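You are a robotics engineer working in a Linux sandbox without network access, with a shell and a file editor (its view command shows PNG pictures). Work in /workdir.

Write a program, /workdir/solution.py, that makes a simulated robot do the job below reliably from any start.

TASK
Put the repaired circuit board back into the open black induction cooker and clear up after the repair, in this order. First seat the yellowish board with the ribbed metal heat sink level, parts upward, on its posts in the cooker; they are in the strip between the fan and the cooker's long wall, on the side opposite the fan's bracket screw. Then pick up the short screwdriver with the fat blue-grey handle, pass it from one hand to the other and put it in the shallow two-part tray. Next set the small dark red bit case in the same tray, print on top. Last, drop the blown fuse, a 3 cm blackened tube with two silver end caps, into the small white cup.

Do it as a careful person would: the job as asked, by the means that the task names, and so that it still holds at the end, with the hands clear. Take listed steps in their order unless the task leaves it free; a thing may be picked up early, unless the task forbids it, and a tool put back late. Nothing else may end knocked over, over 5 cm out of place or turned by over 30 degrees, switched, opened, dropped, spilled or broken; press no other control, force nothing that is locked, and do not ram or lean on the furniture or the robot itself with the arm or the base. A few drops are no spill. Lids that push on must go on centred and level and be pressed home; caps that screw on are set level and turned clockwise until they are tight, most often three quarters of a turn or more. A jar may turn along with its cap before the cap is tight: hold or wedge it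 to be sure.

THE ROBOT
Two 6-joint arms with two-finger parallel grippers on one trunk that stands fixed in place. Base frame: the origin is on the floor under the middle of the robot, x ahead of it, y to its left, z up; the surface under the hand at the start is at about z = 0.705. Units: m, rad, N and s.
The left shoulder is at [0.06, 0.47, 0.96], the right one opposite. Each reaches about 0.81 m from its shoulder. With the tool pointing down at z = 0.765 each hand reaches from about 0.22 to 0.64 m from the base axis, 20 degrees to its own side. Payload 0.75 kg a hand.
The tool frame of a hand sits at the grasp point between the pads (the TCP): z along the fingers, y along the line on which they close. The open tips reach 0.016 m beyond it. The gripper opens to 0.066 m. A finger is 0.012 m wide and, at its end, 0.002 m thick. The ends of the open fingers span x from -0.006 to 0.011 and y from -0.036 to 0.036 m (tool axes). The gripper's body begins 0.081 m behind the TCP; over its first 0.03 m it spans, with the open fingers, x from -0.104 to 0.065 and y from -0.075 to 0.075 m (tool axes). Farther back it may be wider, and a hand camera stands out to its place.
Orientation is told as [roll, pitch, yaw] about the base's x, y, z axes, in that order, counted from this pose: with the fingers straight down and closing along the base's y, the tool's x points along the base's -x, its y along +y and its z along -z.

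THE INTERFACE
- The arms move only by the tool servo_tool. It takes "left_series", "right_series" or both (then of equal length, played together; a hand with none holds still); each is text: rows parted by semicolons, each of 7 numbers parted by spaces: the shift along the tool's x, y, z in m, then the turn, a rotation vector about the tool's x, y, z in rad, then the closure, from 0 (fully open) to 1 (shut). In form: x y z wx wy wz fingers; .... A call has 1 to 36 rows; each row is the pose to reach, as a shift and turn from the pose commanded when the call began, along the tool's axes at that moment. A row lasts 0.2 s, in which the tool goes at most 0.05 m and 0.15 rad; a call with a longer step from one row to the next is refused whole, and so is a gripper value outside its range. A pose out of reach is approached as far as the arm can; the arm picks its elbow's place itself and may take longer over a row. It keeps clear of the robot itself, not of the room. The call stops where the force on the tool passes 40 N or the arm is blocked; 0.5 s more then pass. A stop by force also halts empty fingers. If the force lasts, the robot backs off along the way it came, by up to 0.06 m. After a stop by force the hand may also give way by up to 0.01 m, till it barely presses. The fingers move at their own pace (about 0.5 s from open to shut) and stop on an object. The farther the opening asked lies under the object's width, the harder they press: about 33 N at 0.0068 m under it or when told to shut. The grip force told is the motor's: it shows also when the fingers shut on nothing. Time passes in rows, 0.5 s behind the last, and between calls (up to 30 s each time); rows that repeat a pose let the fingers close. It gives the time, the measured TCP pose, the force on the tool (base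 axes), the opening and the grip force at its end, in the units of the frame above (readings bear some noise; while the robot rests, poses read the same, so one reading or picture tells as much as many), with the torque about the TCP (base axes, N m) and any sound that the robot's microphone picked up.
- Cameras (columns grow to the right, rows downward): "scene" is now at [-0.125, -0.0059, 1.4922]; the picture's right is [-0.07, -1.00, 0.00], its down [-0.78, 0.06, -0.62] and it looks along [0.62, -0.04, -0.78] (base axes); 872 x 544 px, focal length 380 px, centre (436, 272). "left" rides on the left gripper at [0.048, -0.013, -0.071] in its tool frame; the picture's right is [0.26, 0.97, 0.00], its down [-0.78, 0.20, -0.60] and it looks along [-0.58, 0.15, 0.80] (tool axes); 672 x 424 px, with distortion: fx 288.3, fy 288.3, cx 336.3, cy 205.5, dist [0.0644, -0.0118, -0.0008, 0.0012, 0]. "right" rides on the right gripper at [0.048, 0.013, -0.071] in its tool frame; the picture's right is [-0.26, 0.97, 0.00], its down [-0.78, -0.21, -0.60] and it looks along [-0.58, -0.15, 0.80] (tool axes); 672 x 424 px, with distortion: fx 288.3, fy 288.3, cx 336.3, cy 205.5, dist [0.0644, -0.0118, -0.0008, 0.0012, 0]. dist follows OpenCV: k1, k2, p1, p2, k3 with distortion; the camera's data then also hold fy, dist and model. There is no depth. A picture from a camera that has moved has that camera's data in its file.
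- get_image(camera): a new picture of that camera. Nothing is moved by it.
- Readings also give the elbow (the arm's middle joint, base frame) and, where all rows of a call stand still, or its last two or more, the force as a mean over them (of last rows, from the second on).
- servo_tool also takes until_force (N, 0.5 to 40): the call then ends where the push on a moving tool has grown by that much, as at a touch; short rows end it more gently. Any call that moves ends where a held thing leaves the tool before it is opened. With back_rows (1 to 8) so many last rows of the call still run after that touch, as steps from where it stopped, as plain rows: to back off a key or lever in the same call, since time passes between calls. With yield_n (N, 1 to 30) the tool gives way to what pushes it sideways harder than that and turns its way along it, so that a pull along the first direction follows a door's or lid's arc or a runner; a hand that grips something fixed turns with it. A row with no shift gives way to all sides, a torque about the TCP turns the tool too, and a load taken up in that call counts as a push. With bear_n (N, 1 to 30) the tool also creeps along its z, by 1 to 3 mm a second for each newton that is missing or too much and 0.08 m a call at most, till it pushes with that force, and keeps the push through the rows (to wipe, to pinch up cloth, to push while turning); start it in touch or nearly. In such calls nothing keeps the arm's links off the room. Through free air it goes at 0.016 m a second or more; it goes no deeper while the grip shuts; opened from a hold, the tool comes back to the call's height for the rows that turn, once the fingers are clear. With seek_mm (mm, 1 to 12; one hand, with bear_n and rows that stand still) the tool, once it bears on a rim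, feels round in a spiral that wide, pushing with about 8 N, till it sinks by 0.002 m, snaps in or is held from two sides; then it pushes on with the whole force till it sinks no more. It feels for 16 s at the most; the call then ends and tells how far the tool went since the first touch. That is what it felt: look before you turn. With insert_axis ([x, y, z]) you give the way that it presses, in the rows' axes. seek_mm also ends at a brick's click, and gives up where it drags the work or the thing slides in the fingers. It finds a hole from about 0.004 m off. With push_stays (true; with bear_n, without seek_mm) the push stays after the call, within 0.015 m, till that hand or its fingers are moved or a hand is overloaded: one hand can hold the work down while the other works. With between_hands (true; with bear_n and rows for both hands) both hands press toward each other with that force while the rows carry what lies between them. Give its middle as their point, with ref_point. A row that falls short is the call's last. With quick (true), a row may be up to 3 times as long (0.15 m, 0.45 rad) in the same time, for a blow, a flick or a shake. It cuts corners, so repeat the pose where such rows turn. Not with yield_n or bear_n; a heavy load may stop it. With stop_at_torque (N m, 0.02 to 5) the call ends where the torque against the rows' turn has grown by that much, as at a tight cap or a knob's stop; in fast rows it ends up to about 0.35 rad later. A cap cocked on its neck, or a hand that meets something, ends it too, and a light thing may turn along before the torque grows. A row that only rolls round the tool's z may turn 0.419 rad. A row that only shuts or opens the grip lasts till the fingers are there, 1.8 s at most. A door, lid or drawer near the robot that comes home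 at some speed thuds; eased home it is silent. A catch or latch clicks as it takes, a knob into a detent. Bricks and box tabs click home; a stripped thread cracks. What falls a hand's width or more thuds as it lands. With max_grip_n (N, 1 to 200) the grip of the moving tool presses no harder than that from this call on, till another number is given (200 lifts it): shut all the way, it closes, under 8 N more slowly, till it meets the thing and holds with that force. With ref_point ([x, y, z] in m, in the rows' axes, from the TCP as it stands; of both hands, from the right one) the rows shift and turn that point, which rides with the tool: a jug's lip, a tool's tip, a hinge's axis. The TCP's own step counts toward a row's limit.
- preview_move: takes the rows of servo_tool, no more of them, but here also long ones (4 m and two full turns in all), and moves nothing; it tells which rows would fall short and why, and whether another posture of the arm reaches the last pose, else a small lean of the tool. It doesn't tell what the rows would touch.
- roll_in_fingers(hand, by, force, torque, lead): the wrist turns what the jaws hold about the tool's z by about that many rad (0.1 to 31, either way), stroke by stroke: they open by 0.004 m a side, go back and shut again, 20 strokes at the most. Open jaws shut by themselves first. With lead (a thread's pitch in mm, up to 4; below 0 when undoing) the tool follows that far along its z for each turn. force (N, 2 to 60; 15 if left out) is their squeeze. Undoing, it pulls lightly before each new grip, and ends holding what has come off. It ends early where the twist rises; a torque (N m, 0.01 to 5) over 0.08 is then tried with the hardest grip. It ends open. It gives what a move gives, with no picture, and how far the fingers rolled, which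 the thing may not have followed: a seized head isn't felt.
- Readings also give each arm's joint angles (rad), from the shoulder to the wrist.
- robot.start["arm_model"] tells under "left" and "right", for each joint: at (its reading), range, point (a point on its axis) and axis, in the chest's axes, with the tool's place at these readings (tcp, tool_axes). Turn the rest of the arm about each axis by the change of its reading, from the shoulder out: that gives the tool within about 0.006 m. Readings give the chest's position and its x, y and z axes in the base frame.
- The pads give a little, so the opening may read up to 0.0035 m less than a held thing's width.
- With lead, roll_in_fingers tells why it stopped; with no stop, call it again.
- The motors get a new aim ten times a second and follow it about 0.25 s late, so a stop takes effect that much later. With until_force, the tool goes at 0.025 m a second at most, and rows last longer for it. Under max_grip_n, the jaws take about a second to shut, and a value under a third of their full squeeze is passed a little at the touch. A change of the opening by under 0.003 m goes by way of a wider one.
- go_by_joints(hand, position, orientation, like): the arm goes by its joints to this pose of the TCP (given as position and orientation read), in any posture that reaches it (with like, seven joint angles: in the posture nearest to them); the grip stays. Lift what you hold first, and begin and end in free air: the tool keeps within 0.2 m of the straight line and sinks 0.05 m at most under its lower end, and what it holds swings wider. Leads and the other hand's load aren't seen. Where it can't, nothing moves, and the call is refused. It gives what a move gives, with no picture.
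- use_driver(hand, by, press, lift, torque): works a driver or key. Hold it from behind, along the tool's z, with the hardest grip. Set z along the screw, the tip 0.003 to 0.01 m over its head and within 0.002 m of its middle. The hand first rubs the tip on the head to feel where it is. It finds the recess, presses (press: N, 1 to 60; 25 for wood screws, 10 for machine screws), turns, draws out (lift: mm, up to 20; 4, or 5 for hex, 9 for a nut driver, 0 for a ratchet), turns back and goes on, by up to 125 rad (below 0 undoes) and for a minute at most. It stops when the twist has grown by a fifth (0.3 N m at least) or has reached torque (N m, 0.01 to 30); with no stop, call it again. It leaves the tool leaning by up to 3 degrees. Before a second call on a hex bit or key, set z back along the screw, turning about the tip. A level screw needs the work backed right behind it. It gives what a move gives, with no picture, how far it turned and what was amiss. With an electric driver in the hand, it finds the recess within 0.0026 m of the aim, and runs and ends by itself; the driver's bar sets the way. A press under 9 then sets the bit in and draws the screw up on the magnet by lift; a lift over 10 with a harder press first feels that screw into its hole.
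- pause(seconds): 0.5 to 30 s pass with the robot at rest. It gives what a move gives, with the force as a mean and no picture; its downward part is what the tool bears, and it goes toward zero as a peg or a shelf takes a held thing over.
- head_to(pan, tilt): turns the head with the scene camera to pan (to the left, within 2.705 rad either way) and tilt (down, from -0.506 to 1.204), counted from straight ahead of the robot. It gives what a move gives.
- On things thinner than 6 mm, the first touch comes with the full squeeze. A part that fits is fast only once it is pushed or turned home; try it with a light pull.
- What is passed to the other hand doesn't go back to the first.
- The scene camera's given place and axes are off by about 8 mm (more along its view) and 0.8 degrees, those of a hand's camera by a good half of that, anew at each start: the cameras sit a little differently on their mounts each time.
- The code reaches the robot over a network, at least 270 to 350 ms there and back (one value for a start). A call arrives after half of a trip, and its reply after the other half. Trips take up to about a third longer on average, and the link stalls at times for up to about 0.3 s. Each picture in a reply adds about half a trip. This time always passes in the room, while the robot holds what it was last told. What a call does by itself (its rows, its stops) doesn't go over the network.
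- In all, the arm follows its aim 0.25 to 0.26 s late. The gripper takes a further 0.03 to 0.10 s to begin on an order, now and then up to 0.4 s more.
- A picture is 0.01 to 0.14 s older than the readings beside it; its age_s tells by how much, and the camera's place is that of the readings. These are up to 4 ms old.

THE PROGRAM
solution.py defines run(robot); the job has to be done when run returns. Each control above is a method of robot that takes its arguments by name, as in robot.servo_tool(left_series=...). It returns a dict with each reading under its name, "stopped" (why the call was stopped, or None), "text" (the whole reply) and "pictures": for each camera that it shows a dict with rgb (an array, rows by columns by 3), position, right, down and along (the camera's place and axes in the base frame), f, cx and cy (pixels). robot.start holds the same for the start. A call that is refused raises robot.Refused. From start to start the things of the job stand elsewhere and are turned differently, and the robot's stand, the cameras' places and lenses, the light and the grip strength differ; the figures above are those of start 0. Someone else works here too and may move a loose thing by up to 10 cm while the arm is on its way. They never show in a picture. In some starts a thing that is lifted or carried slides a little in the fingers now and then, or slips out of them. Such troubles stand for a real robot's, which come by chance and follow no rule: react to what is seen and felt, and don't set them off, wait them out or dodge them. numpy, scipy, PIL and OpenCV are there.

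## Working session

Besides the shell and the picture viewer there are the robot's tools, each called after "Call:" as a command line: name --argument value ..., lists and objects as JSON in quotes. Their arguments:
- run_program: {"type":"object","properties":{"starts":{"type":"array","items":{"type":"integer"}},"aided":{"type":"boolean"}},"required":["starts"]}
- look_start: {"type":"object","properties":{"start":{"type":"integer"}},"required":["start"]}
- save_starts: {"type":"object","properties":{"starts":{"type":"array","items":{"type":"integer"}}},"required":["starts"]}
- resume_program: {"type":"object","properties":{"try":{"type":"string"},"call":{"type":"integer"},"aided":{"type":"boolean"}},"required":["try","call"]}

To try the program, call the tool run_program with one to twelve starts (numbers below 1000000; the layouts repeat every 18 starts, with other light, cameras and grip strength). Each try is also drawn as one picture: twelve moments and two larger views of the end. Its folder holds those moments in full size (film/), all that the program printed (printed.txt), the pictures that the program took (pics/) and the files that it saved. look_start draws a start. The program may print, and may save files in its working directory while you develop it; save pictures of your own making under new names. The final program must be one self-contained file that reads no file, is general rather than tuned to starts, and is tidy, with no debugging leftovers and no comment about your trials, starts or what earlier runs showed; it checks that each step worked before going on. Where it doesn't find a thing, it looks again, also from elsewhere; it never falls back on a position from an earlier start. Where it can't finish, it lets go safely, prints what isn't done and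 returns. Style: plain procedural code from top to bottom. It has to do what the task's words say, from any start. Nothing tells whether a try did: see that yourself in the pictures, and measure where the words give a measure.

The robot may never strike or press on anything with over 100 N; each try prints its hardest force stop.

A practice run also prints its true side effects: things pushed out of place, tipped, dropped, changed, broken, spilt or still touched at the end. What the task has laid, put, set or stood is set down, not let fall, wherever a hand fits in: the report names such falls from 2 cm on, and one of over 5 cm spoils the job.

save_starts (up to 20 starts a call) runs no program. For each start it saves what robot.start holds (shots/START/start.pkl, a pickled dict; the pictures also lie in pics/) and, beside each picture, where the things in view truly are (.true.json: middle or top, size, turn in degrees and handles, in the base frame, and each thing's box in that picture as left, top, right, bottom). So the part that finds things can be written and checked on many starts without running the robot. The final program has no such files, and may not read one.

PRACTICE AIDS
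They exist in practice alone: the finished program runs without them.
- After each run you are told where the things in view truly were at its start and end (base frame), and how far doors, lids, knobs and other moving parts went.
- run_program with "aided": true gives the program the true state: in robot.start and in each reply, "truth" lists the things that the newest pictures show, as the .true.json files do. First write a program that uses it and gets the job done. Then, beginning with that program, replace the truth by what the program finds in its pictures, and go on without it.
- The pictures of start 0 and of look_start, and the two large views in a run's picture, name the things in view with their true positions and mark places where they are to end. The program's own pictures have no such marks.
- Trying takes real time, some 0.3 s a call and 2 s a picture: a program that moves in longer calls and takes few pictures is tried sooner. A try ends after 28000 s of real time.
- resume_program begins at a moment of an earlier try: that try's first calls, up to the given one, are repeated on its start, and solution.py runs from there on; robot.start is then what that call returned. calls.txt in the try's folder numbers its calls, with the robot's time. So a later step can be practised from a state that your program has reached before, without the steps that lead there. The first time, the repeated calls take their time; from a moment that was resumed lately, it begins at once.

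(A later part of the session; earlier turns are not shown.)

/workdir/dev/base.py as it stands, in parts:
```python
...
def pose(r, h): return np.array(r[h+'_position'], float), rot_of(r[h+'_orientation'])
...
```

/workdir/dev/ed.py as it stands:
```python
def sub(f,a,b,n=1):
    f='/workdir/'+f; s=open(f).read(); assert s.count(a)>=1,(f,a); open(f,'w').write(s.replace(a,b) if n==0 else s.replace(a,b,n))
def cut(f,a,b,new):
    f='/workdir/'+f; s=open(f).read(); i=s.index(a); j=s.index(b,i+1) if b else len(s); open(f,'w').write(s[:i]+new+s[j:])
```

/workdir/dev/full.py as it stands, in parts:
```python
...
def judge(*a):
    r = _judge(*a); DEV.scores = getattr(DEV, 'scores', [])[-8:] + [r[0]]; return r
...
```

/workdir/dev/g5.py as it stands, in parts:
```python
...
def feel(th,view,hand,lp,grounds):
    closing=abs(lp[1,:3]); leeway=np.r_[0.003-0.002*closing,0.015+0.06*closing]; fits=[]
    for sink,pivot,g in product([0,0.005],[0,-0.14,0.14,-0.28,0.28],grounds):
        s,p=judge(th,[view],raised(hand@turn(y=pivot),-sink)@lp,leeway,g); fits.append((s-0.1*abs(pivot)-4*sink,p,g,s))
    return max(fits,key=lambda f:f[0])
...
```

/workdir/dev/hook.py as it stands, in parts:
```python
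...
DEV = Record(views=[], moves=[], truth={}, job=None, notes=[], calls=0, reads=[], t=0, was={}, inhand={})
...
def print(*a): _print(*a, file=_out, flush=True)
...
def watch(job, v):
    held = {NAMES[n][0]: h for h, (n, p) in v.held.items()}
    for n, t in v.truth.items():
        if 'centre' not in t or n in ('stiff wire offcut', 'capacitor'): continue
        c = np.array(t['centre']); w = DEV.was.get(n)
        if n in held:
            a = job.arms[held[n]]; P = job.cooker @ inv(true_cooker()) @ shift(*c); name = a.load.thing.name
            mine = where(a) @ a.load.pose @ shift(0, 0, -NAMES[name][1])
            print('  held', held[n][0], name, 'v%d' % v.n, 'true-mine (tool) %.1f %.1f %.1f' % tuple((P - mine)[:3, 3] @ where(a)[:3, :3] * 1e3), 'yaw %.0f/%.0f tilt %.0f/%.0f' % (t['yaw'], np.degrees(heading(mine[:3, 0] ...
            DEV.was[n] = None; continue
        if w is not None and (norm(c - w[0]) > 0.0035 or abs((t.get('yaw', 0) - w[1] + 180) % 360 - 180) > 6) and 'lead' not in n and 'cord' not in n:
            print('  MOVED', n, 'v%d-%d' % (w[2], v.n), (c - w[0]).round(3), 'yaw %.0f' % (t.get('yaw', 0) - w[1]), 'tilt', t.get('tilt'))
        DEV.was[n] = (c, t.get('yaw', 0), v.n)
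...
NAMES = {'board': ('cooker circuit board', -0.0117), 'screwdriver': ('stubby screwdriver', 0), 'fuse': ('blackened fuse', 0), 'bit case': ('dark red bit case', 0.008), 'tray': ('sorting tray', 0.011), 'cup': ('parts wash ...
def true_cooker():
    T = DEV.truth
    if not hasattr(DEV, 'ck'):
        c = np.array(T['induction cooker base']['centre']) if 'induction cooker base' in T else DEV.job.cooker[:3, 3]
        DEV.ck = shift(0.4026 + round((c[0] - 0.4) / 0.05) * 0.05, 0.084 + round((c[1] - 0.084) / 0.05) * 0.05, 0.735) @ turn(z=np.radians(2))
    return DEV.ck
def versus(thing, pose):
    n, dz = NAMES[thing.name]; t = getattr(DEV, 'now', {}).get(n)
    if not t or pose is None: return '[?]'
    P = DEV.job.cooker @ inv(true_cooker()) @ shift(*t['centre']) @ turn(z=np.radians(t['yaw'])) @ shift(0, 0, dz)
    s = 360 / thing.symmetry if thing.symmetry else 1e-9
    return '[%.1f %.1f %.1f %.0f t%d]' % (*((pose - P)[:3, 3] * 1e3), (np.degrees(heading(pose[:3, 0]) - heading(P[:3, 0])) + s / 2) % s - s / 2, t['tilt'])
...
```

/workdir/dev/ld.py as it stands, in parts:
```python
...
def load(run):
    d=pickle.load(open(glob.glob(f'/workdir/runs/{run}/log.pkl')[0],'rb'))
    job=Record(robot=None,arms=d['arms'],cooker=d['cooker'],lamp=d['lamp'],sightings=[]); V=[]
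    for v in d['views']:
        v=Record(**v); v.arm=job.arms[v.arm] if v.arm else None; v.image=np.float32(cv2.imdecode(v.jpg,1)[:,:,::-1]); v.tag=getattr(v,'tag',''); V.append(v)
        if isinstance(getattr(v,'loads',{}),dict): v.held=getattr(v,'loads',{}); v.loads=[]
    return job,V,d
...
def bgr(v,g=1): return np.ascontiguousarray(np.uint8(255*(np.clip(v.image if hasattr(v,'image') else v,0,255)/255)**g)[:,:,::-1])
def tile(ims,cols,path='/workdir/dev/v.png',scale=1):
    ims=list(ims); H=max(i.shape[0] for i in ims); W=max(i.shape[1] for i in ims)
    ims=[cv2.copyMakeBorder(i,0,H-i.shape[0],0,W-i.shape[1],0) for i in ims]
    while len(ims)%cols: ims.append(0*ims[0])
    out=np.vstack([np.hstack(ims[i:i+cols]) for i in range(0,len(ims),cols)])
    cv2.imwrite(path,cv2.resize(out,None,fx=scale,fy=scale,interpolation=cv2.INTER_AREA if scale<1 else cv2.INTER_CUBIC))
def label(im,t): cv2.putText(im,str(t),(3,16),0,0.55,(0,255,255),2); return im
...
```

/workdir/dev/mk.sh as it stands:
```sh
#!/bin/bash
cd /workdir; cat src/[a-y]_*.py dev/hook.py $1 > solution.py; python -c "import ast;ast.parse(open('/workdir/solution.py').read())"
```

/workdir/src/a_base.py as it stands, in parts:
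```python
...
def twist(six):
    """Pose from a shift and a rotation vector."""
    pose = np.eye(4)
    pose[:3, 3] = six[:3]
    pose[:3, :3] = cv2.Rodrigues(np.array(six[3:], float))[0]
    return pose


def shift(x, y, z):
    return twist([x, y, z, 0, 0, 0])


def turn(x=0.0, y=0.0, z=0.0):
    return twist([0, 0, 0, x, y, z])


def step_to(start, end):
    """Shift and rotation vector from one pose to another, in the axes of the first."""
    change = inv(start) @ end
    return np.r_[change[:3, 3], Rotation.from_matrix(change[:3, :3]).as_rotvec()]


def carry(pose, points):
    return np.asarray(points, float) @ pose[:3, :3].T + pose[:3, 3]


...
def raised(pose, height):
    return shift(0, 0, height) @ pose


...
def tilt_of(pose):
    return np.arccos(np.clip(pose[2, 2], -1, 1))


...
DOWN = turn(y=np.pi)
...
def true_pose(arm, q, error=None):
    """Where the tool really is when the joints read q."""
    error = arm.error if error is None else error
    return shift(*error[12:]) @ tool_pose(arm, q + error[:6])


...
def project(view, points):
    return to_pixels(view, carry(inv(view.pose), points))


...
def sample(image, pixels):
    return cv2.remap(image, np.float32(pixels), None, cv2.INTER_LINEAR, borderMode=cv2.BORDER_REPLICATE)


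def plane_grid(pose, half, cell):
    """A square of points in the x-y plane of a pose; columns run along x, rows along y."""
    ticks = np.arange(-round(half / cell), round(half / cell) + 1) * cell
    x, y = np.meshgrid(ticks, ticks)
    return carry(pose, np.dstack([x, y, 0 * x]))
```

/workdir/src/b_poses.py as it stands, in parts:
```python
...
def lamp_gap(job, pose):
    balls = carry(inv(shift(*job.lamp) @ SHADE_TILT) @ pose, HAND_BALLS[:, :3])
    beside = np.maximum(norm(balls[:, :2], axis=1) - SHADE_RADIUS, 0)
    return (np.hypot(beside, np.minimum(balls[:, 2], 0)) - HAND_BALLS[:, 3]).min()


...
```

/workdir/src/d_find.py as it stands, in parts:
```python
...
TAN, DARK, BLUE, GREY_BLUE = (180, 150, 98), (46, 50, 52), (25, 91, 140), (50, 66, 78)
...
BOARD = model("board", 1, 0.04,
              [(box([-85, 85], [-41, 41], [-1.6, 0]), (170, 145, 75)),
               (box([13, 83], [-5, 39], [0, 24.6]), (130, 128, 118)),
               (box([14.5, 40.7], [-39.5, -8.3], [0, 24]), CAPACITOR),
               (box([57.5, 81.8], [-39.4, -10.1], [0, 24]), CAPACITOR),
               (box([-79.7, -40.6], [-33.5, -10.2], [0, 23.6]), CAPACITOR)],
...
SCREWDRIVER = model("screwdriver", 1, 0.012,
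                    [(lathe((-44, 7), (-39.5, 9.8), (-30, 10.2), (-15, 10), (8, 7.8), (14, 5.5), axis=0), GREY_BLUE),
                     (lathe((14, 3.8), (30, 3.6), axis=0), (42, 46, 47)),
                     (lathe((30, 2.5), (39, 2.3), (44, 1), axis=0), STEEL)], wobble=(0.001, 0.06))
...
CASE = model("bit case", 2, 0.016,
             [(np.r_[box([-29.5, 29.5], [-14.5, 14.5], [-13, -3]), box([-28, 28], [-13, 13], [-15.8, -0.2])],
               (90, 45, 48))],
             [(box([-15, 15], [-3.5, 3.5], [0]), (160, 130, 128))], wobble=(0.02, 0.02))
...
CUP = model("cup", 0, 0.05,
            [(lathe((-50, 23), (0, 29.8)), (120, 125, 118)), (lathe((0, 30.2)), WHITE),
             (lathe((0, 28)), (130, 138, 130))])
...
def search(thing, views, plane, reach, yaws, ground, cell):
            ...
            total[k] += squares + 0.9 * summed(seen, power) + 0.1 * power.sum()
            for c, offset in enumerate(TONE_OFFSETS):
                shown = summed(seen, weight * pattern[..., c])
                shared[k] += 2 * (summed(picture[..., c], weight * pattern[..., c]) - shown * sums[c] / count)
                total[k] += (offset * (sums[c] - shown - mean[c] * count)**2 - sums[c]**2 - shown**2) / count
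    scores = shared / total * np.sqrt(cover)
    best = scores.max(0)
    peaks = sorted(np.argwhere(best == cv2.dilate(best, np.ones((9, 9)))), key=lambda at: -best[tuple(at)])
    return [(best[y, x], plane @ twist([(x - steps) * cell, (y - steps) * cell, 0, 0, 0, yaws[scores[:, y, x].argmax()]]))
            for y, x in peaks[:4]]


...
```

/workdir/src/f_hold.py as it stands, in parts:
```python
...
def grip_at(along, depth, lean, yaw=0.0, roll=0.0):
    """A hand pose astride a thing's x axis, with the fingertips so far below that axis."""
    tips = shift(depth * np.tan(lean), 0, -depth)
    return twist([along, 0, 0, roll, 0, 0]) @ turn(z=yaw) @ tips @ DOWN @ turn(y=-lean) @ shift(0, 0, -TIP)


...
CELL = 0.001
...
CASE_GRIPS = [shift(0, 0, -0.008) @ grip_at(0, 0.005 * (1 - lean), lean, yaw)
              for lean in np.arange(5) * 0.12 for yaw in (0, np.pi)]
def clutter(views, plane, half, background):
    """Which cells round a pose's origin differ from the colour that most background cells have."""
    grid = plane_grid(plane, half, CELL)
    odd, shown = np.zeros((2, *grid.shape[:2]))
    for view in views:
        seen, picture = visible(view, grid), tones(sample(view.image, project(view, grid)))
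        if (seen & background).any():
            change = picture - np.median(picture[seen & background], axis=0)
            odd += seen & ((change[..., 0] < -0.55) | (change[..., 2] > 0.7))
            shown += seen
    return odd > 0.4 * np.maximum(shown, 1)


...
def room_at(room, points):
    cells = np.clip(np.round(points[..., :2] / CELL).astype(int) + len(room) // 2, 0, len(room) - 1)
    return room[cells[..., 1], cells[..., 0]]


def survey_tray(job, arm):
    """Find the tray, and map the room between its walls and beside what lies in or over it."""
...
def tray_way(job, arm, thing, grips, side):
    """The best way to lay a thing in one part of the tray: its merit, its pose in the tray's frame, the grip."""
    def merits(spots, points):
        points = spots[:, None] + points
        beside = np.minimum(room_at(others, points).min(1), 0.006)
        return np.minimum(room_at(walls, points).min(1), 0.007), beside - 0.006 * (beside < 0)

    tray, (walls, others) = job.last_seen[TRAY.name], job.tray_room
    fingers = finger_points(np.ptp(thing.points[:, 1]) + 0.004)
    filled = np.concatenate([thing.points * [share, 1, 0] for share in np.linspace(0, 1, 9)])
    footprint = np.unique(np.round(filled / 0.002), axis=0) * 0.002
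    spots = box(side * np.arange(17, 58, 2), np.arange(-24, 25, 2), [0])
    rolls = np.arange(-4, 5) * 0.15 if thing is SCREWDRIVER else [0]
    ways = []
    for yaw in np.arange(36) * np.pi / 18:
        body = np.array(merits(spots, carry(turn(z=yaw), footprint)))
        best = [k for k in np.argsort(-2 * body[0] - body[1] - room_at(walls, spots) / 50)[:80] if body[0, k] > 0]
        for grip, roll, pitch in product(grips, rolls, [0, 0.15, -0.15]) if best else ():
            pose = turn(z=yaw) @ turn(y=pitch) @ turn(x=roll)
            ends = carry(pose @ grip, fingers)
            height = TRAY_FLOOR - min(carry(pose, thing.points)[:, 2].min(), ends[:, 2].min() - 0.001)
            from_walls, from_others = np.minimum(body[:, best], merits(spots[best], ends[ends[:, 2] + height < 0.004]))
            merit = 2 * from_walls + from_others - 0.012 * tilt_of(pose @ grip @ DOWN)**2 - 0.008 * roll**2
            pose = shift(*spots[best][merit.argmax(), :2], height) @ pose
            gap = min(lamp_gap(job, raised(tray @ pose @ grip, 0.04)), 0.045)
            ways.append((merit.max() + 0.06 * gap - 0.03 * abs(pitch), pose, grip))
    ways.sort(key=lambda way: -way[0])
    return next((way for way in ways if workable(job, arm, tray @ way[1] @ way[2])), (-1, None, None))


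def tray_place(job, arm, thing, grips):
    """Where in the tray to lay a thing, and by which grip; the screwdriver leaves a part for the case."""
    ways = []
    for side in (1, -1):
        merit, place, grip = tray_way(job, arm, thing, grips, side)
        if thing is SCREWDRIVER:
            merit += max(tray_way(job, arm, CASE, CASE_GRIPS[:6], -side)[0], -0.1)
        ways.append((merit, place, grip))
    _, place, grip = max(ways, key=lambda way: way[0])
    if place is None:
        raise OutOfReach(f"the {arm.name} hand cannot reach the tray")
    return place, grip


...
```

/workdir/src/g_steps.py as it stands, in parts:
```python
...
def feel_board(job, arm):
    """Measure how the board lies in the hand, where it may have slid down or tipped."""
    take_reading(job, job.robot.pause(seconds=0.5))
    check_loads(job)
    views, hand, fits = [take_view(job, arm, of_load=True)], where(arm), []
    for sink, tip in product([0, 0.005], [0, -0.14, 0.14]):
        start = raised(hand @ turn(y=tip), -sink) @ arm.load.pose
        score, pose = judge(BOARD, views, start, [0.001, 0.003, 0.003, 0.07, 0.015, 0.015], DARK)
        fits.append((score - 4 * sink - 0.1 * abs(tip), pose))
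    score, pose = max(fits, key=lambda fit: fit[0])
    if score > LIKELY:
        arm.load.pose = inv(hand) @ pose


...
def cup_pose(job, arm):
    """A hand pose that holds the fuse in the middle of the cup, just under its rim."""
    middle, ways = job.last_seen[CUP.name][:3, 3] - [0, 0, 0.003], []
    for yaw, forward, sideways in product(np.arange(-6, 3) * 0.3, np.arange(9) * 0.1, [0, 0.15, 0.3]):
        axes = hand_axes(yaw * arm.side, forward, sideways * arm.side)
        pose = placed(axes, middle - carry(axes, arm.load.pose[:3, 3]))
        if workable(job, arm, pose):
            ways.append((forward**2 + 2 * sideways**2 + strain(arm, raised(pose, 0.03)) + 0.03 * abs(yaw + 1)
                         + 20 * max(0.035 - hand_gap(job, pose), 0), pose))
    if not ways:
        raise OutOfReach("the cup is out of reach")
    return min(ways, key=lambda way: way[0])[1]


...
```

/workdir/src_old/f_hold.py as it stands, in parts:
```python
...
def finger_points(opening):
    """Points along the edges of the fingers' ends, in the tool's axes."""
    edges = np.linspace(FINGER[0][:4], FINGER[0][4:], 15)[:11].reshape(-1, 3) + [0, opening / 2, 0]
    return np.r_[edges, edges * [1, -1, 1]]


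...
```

View /workdir/dev/v.png

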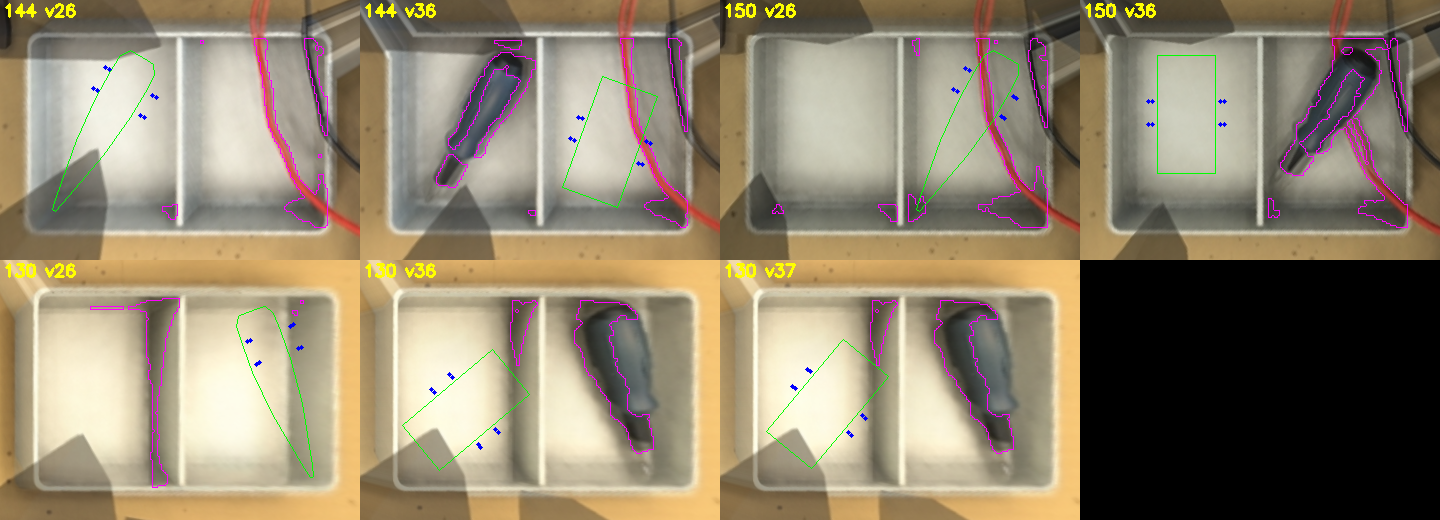

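```bash
cd /workdir; cat > dev/t6.py <<'E'
exec(open('/workdir/dev/ld.py').read())
ims=[]
for run in sys.argv[1:]:
    job,V,d=load(run); job.last_seen={}; job.seated=True; arm=job.arms['right']
    fits=[n for n in d['notes'] if n[0]=='fit' and n[1]=='tray' and len(n[2])==2 and n[5][0][0]>0.4]
    for n,thing in zip((fits[0],fits[-1]),(SCREWDRIVER,CASE)):
        tray=job.last_seen['tray']=n[5][0][1]; job.views=[V[i] for i in n[2]]
        find=lambda *a: tray
        survey_tray(job,arm); walls,others=job.tray_room; t=time.time()
        p,g=tray_place(job,arm,thing,[grip_at(-0.023, 0.009, 0.15 * k) for k in range(4)] if thing is SCREWDRIVER else CASE_GRIPS[:6])
        grid=plane_grid(tray@shift(0,0,-0.003),0.11,CELL/2)
        im=np.uint8(np.mean([bgr(sample(v.image,project(v,grid))) for v in job.views],0))
        m=cv2.resize(np.uint8(others<0),im.shape[1::-1],interpolation=0); cs,_=cv2.findContours(m,cv2.RETR_LIST,1); cv2.drawContours(im,cs,-1,(255,0,255),1)
        px=lambda q:np.int32(q[:,:2]/CELL*2+220)
        cv2.polylines(im,[cv2.convexHull(px(carry(p,thing.points)))],True,(0,255,0),1)
        for q in px(carry(p@g,finger_points(np.ptp(thing.points[:,1])+0.004)[[0,1,2,3,44,45,46,47]])): cv2.circle(im,tuple(map(int,q)),2,(255,0,0),-1)
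        ims.append(label(im[100:340,55:385].copy(),run[9:]+' t%.2f l%.0f'%(tilt_of(p@g@DOWN),lamp_gap(job,raised(tray@p@g,0.04))*1e3)))
tile(ims,4)
E
python - <<'E'
exec(open('/workdir/dev/ed.py').read())
sub('src/f_hold.py',"beside - 0.006 * (beside < 0)","beside - 0.009 * (beside < 0)")
sub('src/f_hold.py',"return np.minimum(room_at(walls, points).min(1), 0.007),","return np.minimum(room_at(walls, points).min(1), 0.006),")
sub('src/f_hold.py',"merit += max(tray_way(job, arm, CASE, CASE_GRIPS[:6], -side)[0], -0.1)","merit += 1.5 * max(tray_way(job, arm, CASE, CASE_GRIPS[:6], -side)[0], -0.1)")
sub('src/f_hold.py',"(change[..., 0] < -0.55)","(change[..., 0] < -0.7)")
E
timeout 500 python dev/t6.py 013_start144 013_start150 013_start130 013_start134 012_start108 012_start114 012_start112 012_start119
```

```text
(no output)
```

View /workdir/dev/v.png

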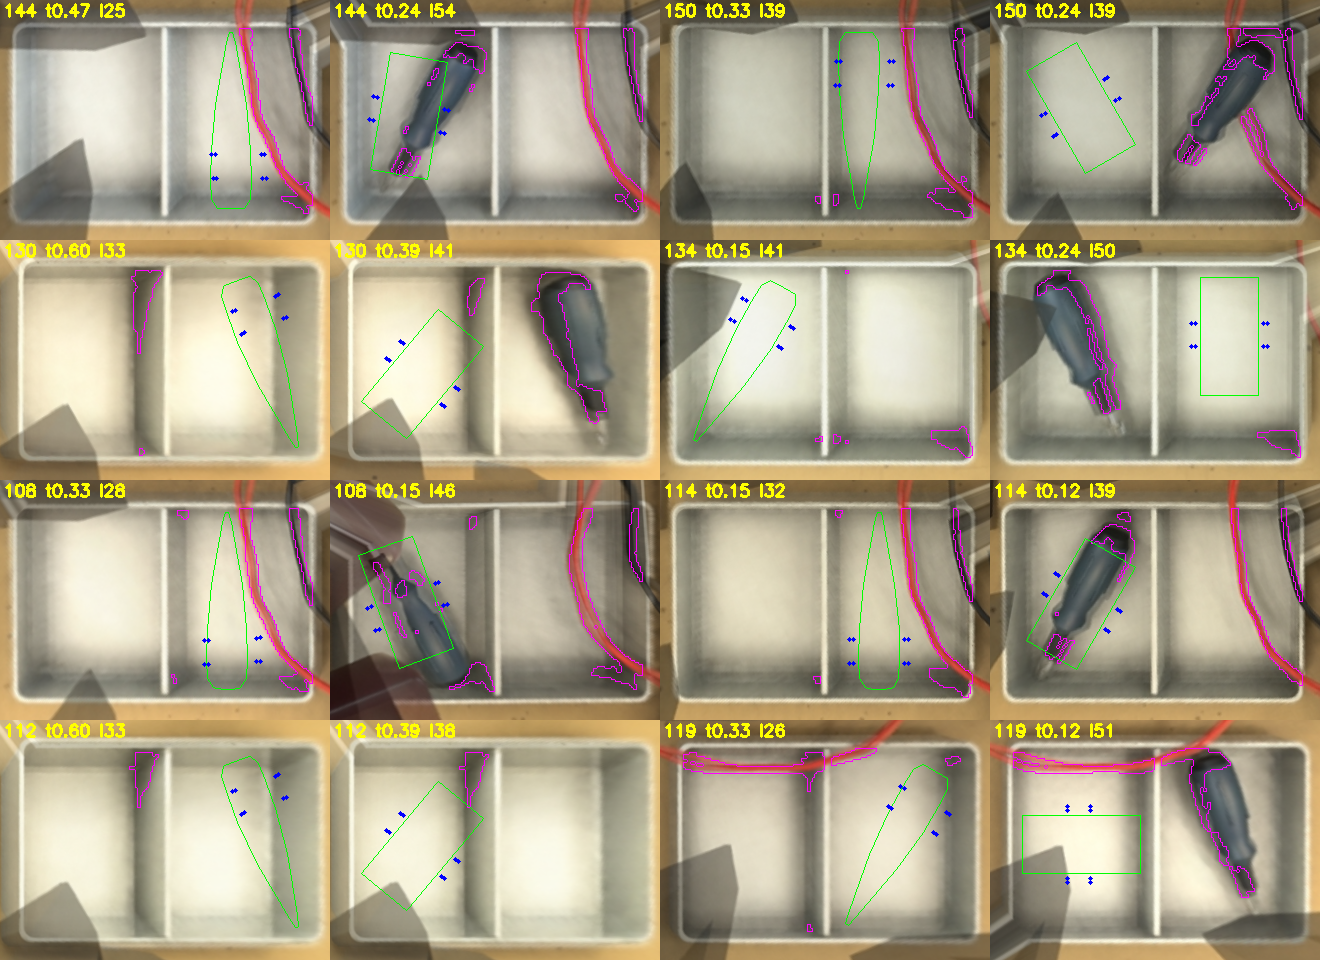

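```bash
cd /workdir; python - <<'E'
exec(open('/workdir/dev/ed.py').read())
sub('src/f_hold.py',"odd += seen & ((change[..., 0] < -0.7) | (change[..., 2] > 0.7))","odd += seen & ((change[..., 0] < -0.65) | (change[..., 0] + change[..., 1] < -0.9) | (change[..., 2] > 0.7))")
E
timeout 500 python dev/t6.py 013_start144 013_start150 013_start130 013_start134 012_start108 012_start114 012_start116 012_start125
```

```text
(no output)
```

View /workdir/dev/v.png

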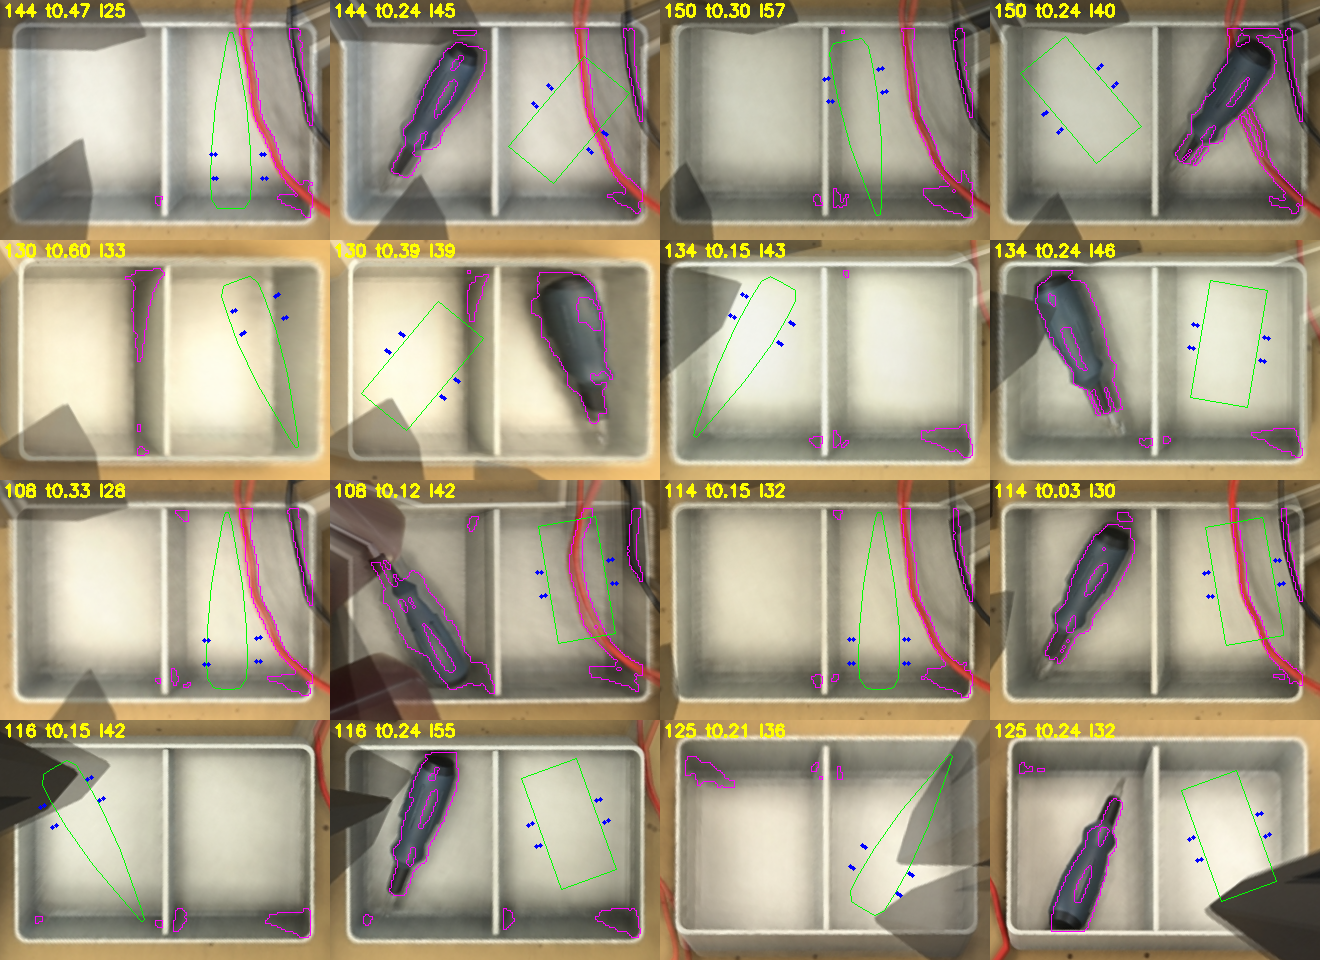

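```bash
cd /workdir; python - <<'E'
exec(open('/workdir/dev/ed.py').read())
sub('src/f_hold.py',"odd += seen & ((change[..., 0] < -0.65) | (change[..., 0] + change[..., 1] < -0.9) | (change[..., 2] > 0.7))","odd += seen & ((change[..., 0] < -0.85) | (change[..., 1] < -0.4) | (change[..., 2] > 0.7))")
sub('src/f_hold.py','''            merit = 2 * from_walls + from_others - 0.012 * tilt_of(pose @ grip @ DOWN)**2 - 0.008 * roll**2
''','''            merit = 2 * from_walls + 4 * np.minimum(from_walls - 0.003, 0) + from_others
            merit -= 0.012 * tilt_of(pose @ grip @ DOWN)**2 + 0.008 * roll**2
''')
E
timeout 500 python dev/t6.py 013_start144 013_start150 013_start130 013_start134 012_start108 012_start114 012_start116 012_start125
```

```text
(no output)
```

View /workdir/dev/v.png

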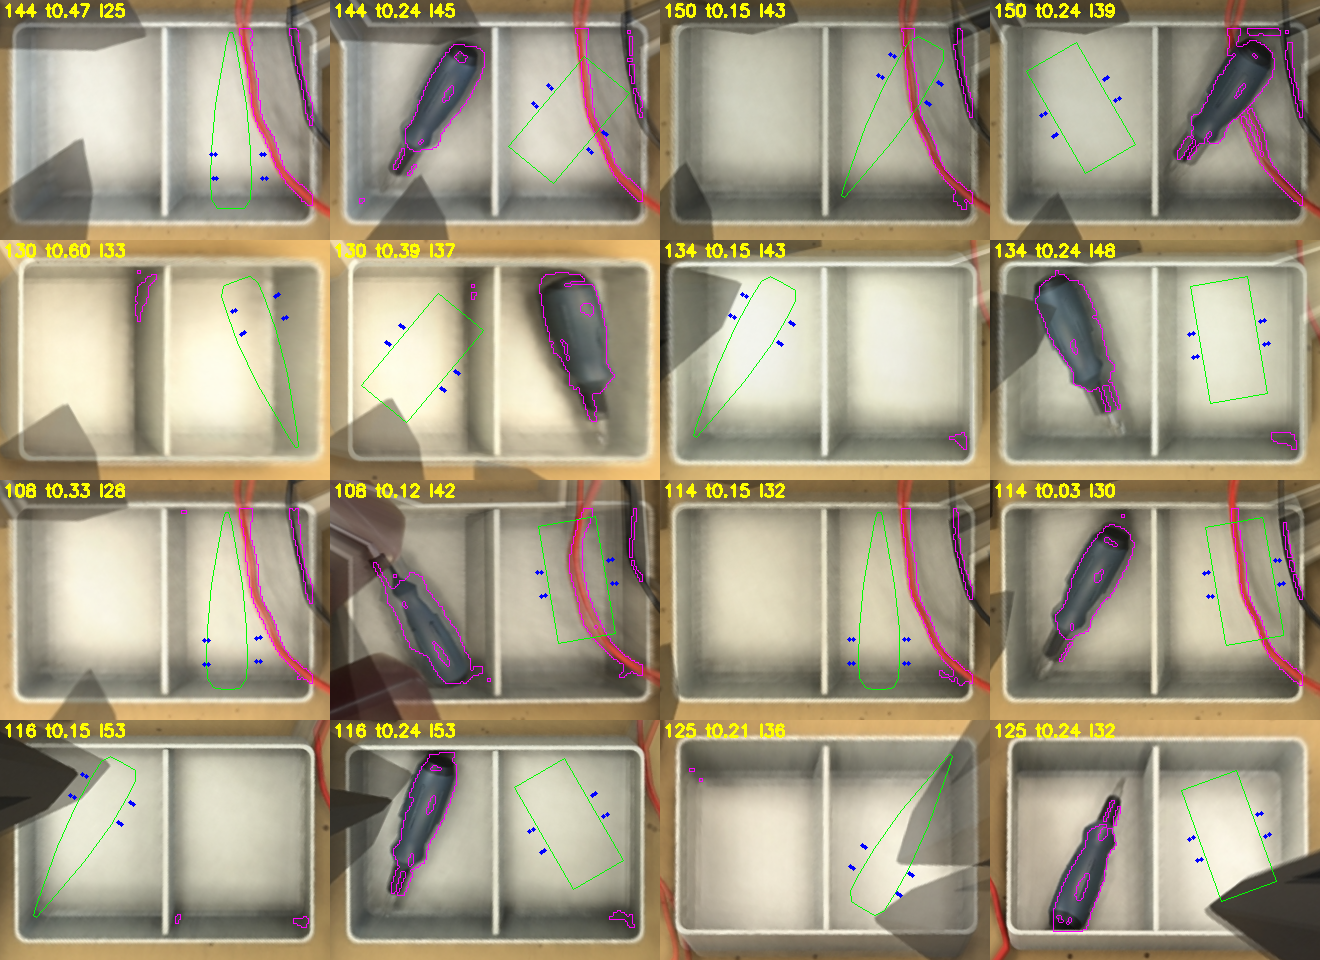

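```bash
cd /workdir; cat > dev/t7.py <<'E'
exec(open('/workdir/dev/ld.py').read())
for run in sys.argv[1:]:
    job,V,d=load(run); first=None
    for v in V:
        if v.arm and v.held.get(v.arm.name,('',))[0]=='board' and not v.loads:
            hand=true_pose(v.arm,v.state[v.arm.name][0],v.errors[v.arm.name]); first=first if first is not None else v.held[v.arm.name][1]
            t=v.truth.get('cooker circuit board',{}); o=[]
            for sink,tip,lee in [(0,0,0.015),(0,0,0.07),(0,-.14,.07),(0,.14,.07),(.005,0,.015),(.005,0,.07),(.005,-.14,.07),(.005,.14,.07)]:
                sc,p=judge(BOARD,[v],raised(hand@turn(y=tip),-sink)@first,[0.001,0.003,0.003,lee,0.015,0.015],DARK)
                o.append('%.2f %4.1f %4.1f'%(sc,np.degrees(tilt_of(p)),(p[2,3]+0.0117-t['centre'][2])*1e3))
            print(run[9:],v.n,'t%d'%t['tilt'],'|'.join(o))
E
timeout 500 python dev/t7.py 013_start144 013_start130 013_start150 012_start119 012_start112
```

```text
144 18 t0 0.40  0.4  1.8|0.45  1.5  1.2|0.45  9.6  6.5|0.50  8.5 -1.9|0.46  0.1  1.3|0.45  1.5  1.2|0.45  9.5  6.4|0.27 10.6 -8.7
144 19 t8 0.51  7.6  0.4|0.52  7.1  0.3|0.45 16.4  5.1|0.50  0.5 -2.8|0.51  7.6  0.4|0.51  7.0  0.2|0.52  7.3  0.3|0.29  1.3 -10.1
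144 20 t1 0.52  1.4  0.9|0.59  2.5  1.4|0.58  2.8  1.6|0.49  3.9 -1.0|0.50  1.4  0.8|0.52  1.5  0.9|0.58  2.7  1.4|0.30 12.0 -8.1
144 21 t2 0.60  2.2  0.4|0.60  2.6  0.3|0.45  3.9  3.4|0.54  5.4 -0.6|0.60  2.3  0.3|0.60  2.6  0.3|0.61  2.4  0.2|0.35 12.1 -7.9
130 18 t1 0.59  1.4  1.0|0.59  1.7  0.9|0.52  7.6  5.8|0.57  2.0  0.9|0.59  1.4  0.9|0.58  1.8  0.9|0.58  1.6  0.9|0.46 14.9 -6.8
130 19 t1 0.62  0.5  1.0|0.61  0.3  0.9|0.52  3.2  2.6|0.59  0.2  1.0|0.62  0.5  1.0|0.61  0.3  0.9|0.62  0.4  1.0|0.48 10.3 -4.9
130 20 t1 0.61  2.7  1.4|0.60  3.0  1.5|0.60  3.2  1.6|0.62  0.4  0.1|0.60  0.9  0.3|0.60  0.5  0.1|0.61  3.2  1.5|0.48 13.6 -6.9
130 21 t2 0.56  1.6  1.0|0.47  0.3  2.0|0.49  6.9  5.6|0.52  7.6 -1.4|0.55  1.9  0.8|0.57  2.6  0.6|0.48  1.2  2.4|0.49 13.5 -4.9
150 18 t1 0.51  1.5  0.6|0.51  1.8  0.5|0.45  7.4  4.6|0.50  4.2 -0.7|0.51  1.4  0.6|0.51  1.8  0.5|0.51  1.7  0.5|0.43 13.4 -6.1
150 19 t1 0.56  0.5  0.0|0.56  0.3 -0.0|0.49  4.9  2.4|0.47  5.1 -2.4|0.55  0.5  0.0|0.55  0.3 -0.1|0.57  0.4 -0.0|0.47  8.5 -4.3
150 20 t1 0.49  1.3  0.3|0.55  3.9  1.7|0.55  4.1  1.8|0.46  5.2 -2.5|0.54  0.4 -0.2|0.53  0.1 -0.3|0.56  4.1  1.7|0.43  8.6 -4.5
150 21 t3 0.61  3.6 -0.0|0.61  3.7 -0.1|0.39  1.4  2.4|0.53  9.2 -2.4|0.61  3.6 -0.1|0.61  3.7 -0.1|0.60  3.6 -0.1|0.46 15.8 -6.5
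119 19 t1 0.51  0.2  1.0|0.51  0.2  1.0|0.46 14.1  8.1|0.50  0.2  1.0|0.50  0.2  1.0|0.50  0.2  1.0|0.51  0.5  1.0|0.46  5.5 -1.5
119 20 t1 0.52  0.2  1.5|0.53  1.0  1.4|0.50  3.5  2.5|0.52  0.3  1.4|0.52  0.0  1.3|0.53  0.7  1.2|0.51  1.6  1.6|0.47  7.7 -1.9
119 21 t0 0.52  0.6  0.9|0.46  1.7  1.6|0.47  4.9  3.2|0.51  0.8  0.9|0.52  0.6  0.8|0.53  0.3  0.7|0.49  3.4  2.4|0.51  9.4 -2.6
119 22 t0 0.55  0.7  0.4|0.54  0.5  0.4|0.40 10.6  6.3|0.52  1.1  0.6|0.54  0.6  0.3|0.54  0.5  0.3|0.40  4.4  2.7|0.49  8.3 -2.4
112 19 t0 0.62  0.9  0.8|0.54  4.4  3.4|0.54  7.9  5.1|0.63  1.4  0.7|0.62  0.9  0.8|0.62  1.2  0.7|0.54  7.9  5.2|0.58  4.0 -0.5
112 20 t1 0.62  0.7  0.9|0.60  0.8  1.0|0.52  8.6  5.0|0.60  0.7  0.9|0.61  0.7  0.8|0.61  0.8  0.8|0.51  8.6  5.0|0.54  4.9 -1.3
112 21 t4 0.55  3.5  0.4|0.56  5.3  3.4|0.24  5.8 11.8|0.55  3.9  0.1|0.54  3.6  0.3|0.55  3.7  0.2|0.56  5.6  3.5|0.53  5.1 -0.7
112 22 t4 0.65  4.9  0.5|0.65  4.8  0.5|0.39 11.5 10.1|0.66  4.8  0.4|0.64  4.9  0.4|0.65  4.7  0.5|0.42  0.1  2.8|0.57  7.9 -0.6
```

```bash
cd /workdir; python - <<'E'
exec(open('/workdir/dev/ed.py').read())
sub('src/g_steps.py','''        score, pose = judge(BOARD, views, start, [0.001, 0.003, 0.003, 0.07, 0.015, 0.015], DARK)
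        fits.append((score - 4 * sink - 0.1 * abs(tip), pose))
''','''        score, pose = judge(BOARD, views, start, [0.001, 0.003, 0.003, 0.01 + abs(tip) / 2, 0.015, 0.015], DARK)
        fits.append((score - 4 * sink - 0.8 * abs(step_to(hand @ arm.load.pose, pose)[3]), pose))
''')
sub('src/g_steps.py','''    """A hand pose that holds the fuse in the middle of the cup, just under its rim."""
    middle, ways = job.last_seen[CUP.name][:3, 3] - [0, 0, 0.003], []''','''    """A hand pose that holds the fuse level with the cup's rim, with fuse and fingers both clear of it."""
    middle, ways = job.last_seen[CUP.name][:3, 3], []''')
sub('src/g_steps.py',"middle - carry(axes, arm.load.pose[:3, 3]))","middle - carry(axes, arm.load.pose[:3, 3]) * [0.4, 0.4, 1])")
sub('src/d_find.py','''    return [(best[y, x], plane @ twist([(x - steps) * cell, (y - steps) * cell, 0, 0, 0, yaws[scores[:, y, x].argmax()]]))
            for y, x in peaks[:4]]''','''    return [(best[y, x], plane @ shift((x - steps) * cell, (y - steps) * cell, 0)
             @ turn(z=yaws[scores[:, y, x].argmax()])) for y, x in peaks[:4]]''')
cut('dev/hook.py','def true_cooker','def versus','''def true_cooker():
    T = DEV.truth
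    if not hasattr(DEV, 'ck'):
        for n, off in [('fan bracket screw', (0.081, 0.061)), ('cooker fan rotor', (0.017, 0.068)), ('induction cooker base', (0, 0)), ('cooker circuit board', (-0.048, 0.113)), ('lamp shade', (-0.207, 0.326)), ('parts washing cup', (-0.19, -0.1))]:
            if n in T:
                c = np.array(T[n]['centre'][:2]) + off
                DEV.ck = shift(0.4026 + round((c[0] - 0.4) / 0.05) * 0.05, 0.084 + round((c[1] - 0.084) / 0.05) * 0.05, 0.735) @ turn(z=np.radians(2)); break
        else: return DEV.job.cooker
    return DEV.ck
''')
sub('dev/hook.py',"n in ('stiff wire offcut', 'capacitor')","n in ('stiff wire offcut', 'capacitor', 'relay', 'long bolt', 'bridge rectifier', 'power transistor')")
E
cat > dev/rep.py <<'E'
"""short report of dev.txt: only what is unusual"""
import sys,glob,re,os
for d in sorted(glob.glob('/workdir/runs/%s_*'%sys.argv[1])):
    s=int(d.split('start')[1]); print('###',s,'L%d'%(s%18), open(d+'/printed.txt').read()[:300].replace('\n',' | ') if os.path.exists(d+'/printed.txt') else '')
    if not os.path.exists(d+'/dev.txt'): continue
    o=[]; last=None
    for l in open(d+'/dev.txt'):
        l=l.rstrip(); m=re.match(r' fit (.*) \[(\d+), (\d+)\] ([\d.]+).*(\[.*\])',l)
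        if m:
            sc=float(m[4]); key=m[2]
            if key!=last or sc>0.4: o.append('%s%s:%.0f'%(m[1][:2],'' if key!=last else '+',sc*100))
            last=key; continue
        if l.startswith(' fit') or l.startswith(' cooker') or l.startswith(' place'): continue
        if l.startswith('=='): o.append('|'); continue
        m=re.match(r' confirm (.*) v(\d+) ([\d.]+)',l)
        if m: o.append('c%.0f%s'%(float(m[3])*100,'FAIL@'+m[2] if 'FAILED' in l else '')); continue
        m=re.match(r' hold (.) .* v(\d+) open ([\d.]+)',l)
        if m: o.append('H%s%s'%(m[1],m[3])); continue
        m=re.match(r'  held . (.*) v(\d+) true-mine \(tool\) (\S+) (\S+) (\S+)',l)
        if m:
            if max(abs(float(x)) for x in m.groups()[2:])>3.5: o.append('(held@%s %s %s %s)'%m.groups()[1:])
            continue
        m=re.match(r' feel v(\d+) ([\d.]+) \((\S+) (\S+) (\S+)\|(\S+)',l)
        if m:
            if max(abs(float(x)) for x in m.groups()[2:])>2.5 or float(m[2])<0.42: o.append('(feel@%s %s: %s %s %s|%s)'%m.groups())
            continue
        if l.startswith(' contents'): o.append('in' if 'True' in l else 'empty'); continue
        if l.startswith('marks'): o.append(l[l.index(' t'):].split(' real')[0]); continue
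        o.append('\n   !'+l.strip()[:150]+'\n  ')
    print('  ',' '.join(o))
E
python dev/rep.py 013 | head -20; dev/mk.sh dev/full.py; python dev/names.py
```

```text
### 130 L4 
   | | bo:73 c61 Hr26.6 (held@18 -2.1 50.2 3.4) (held@19 -1.7 50.4 3.3) (held@20 -2.7 50.0 3.4) (feel@20 0.61: 0.2 0.9 0.9|2.8) (held@21 -1.6 50.2 3.5) (feel@21 0.57: -0.4 -0.8 -1.2|-3.1) bo:77 | tr:81 sc:49 c46 Hl17.2 Hr19.4 (held@29 -45.6 13.6 -7.4) c38 
   !MOVED sorting tray v29-30 [-0.004  0.001  0.   ] yaw 0 tilt 0
   sc:47 | bi:71 tr:60 c70 Hr28.9 (held@37 36.7 32.2 -15.0) c44 bi:64 | cu:55 fu:60 c56 Hl5.3 (held@45 39.5 31.6 -1.9) 
   !MOVED relay v44-45 [ 0.419 -0.219  0.051] yaw 16 tilt 0
   
   !MOVED bridge rectifier v14-45 [ 0.454 -0.235  0.067] yaw 71 tilt 0
   c47 
   !MOVED relay v45-47 [-0.117  0.266  0.003] yaw 68 tilt 0
   cu:60 in | 
   !MOVED bridge rectifier v45-48 [-0.454  0.235 -0.067] yaw -71 tilt 0
   
   !MOVED relay v47-48 [-0.302 -0.047 -0.054] yaw -84 tilt 0
    t520
### 134 L8 
   | | bo:77 c60 Hl26.4 bo:77 | tr:79 sc:57 c49 Hl17.4 Hr19.6 c56 sc:47 | bi:80 tr:72 c75 Hr29.2 c48 bi:71 | 
   !MOVED long bolt v40-41 [-0.015  0.028 -0.017] yaw 331 tilt 82
   cu:59 fu:73 c62 Hl5.0 
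   !MOVED long bolt v41-45 [ 0.015 -0.028  0.017] yaw -331 tilt 3
   c51 
unused: ['_']
long lines: []
```

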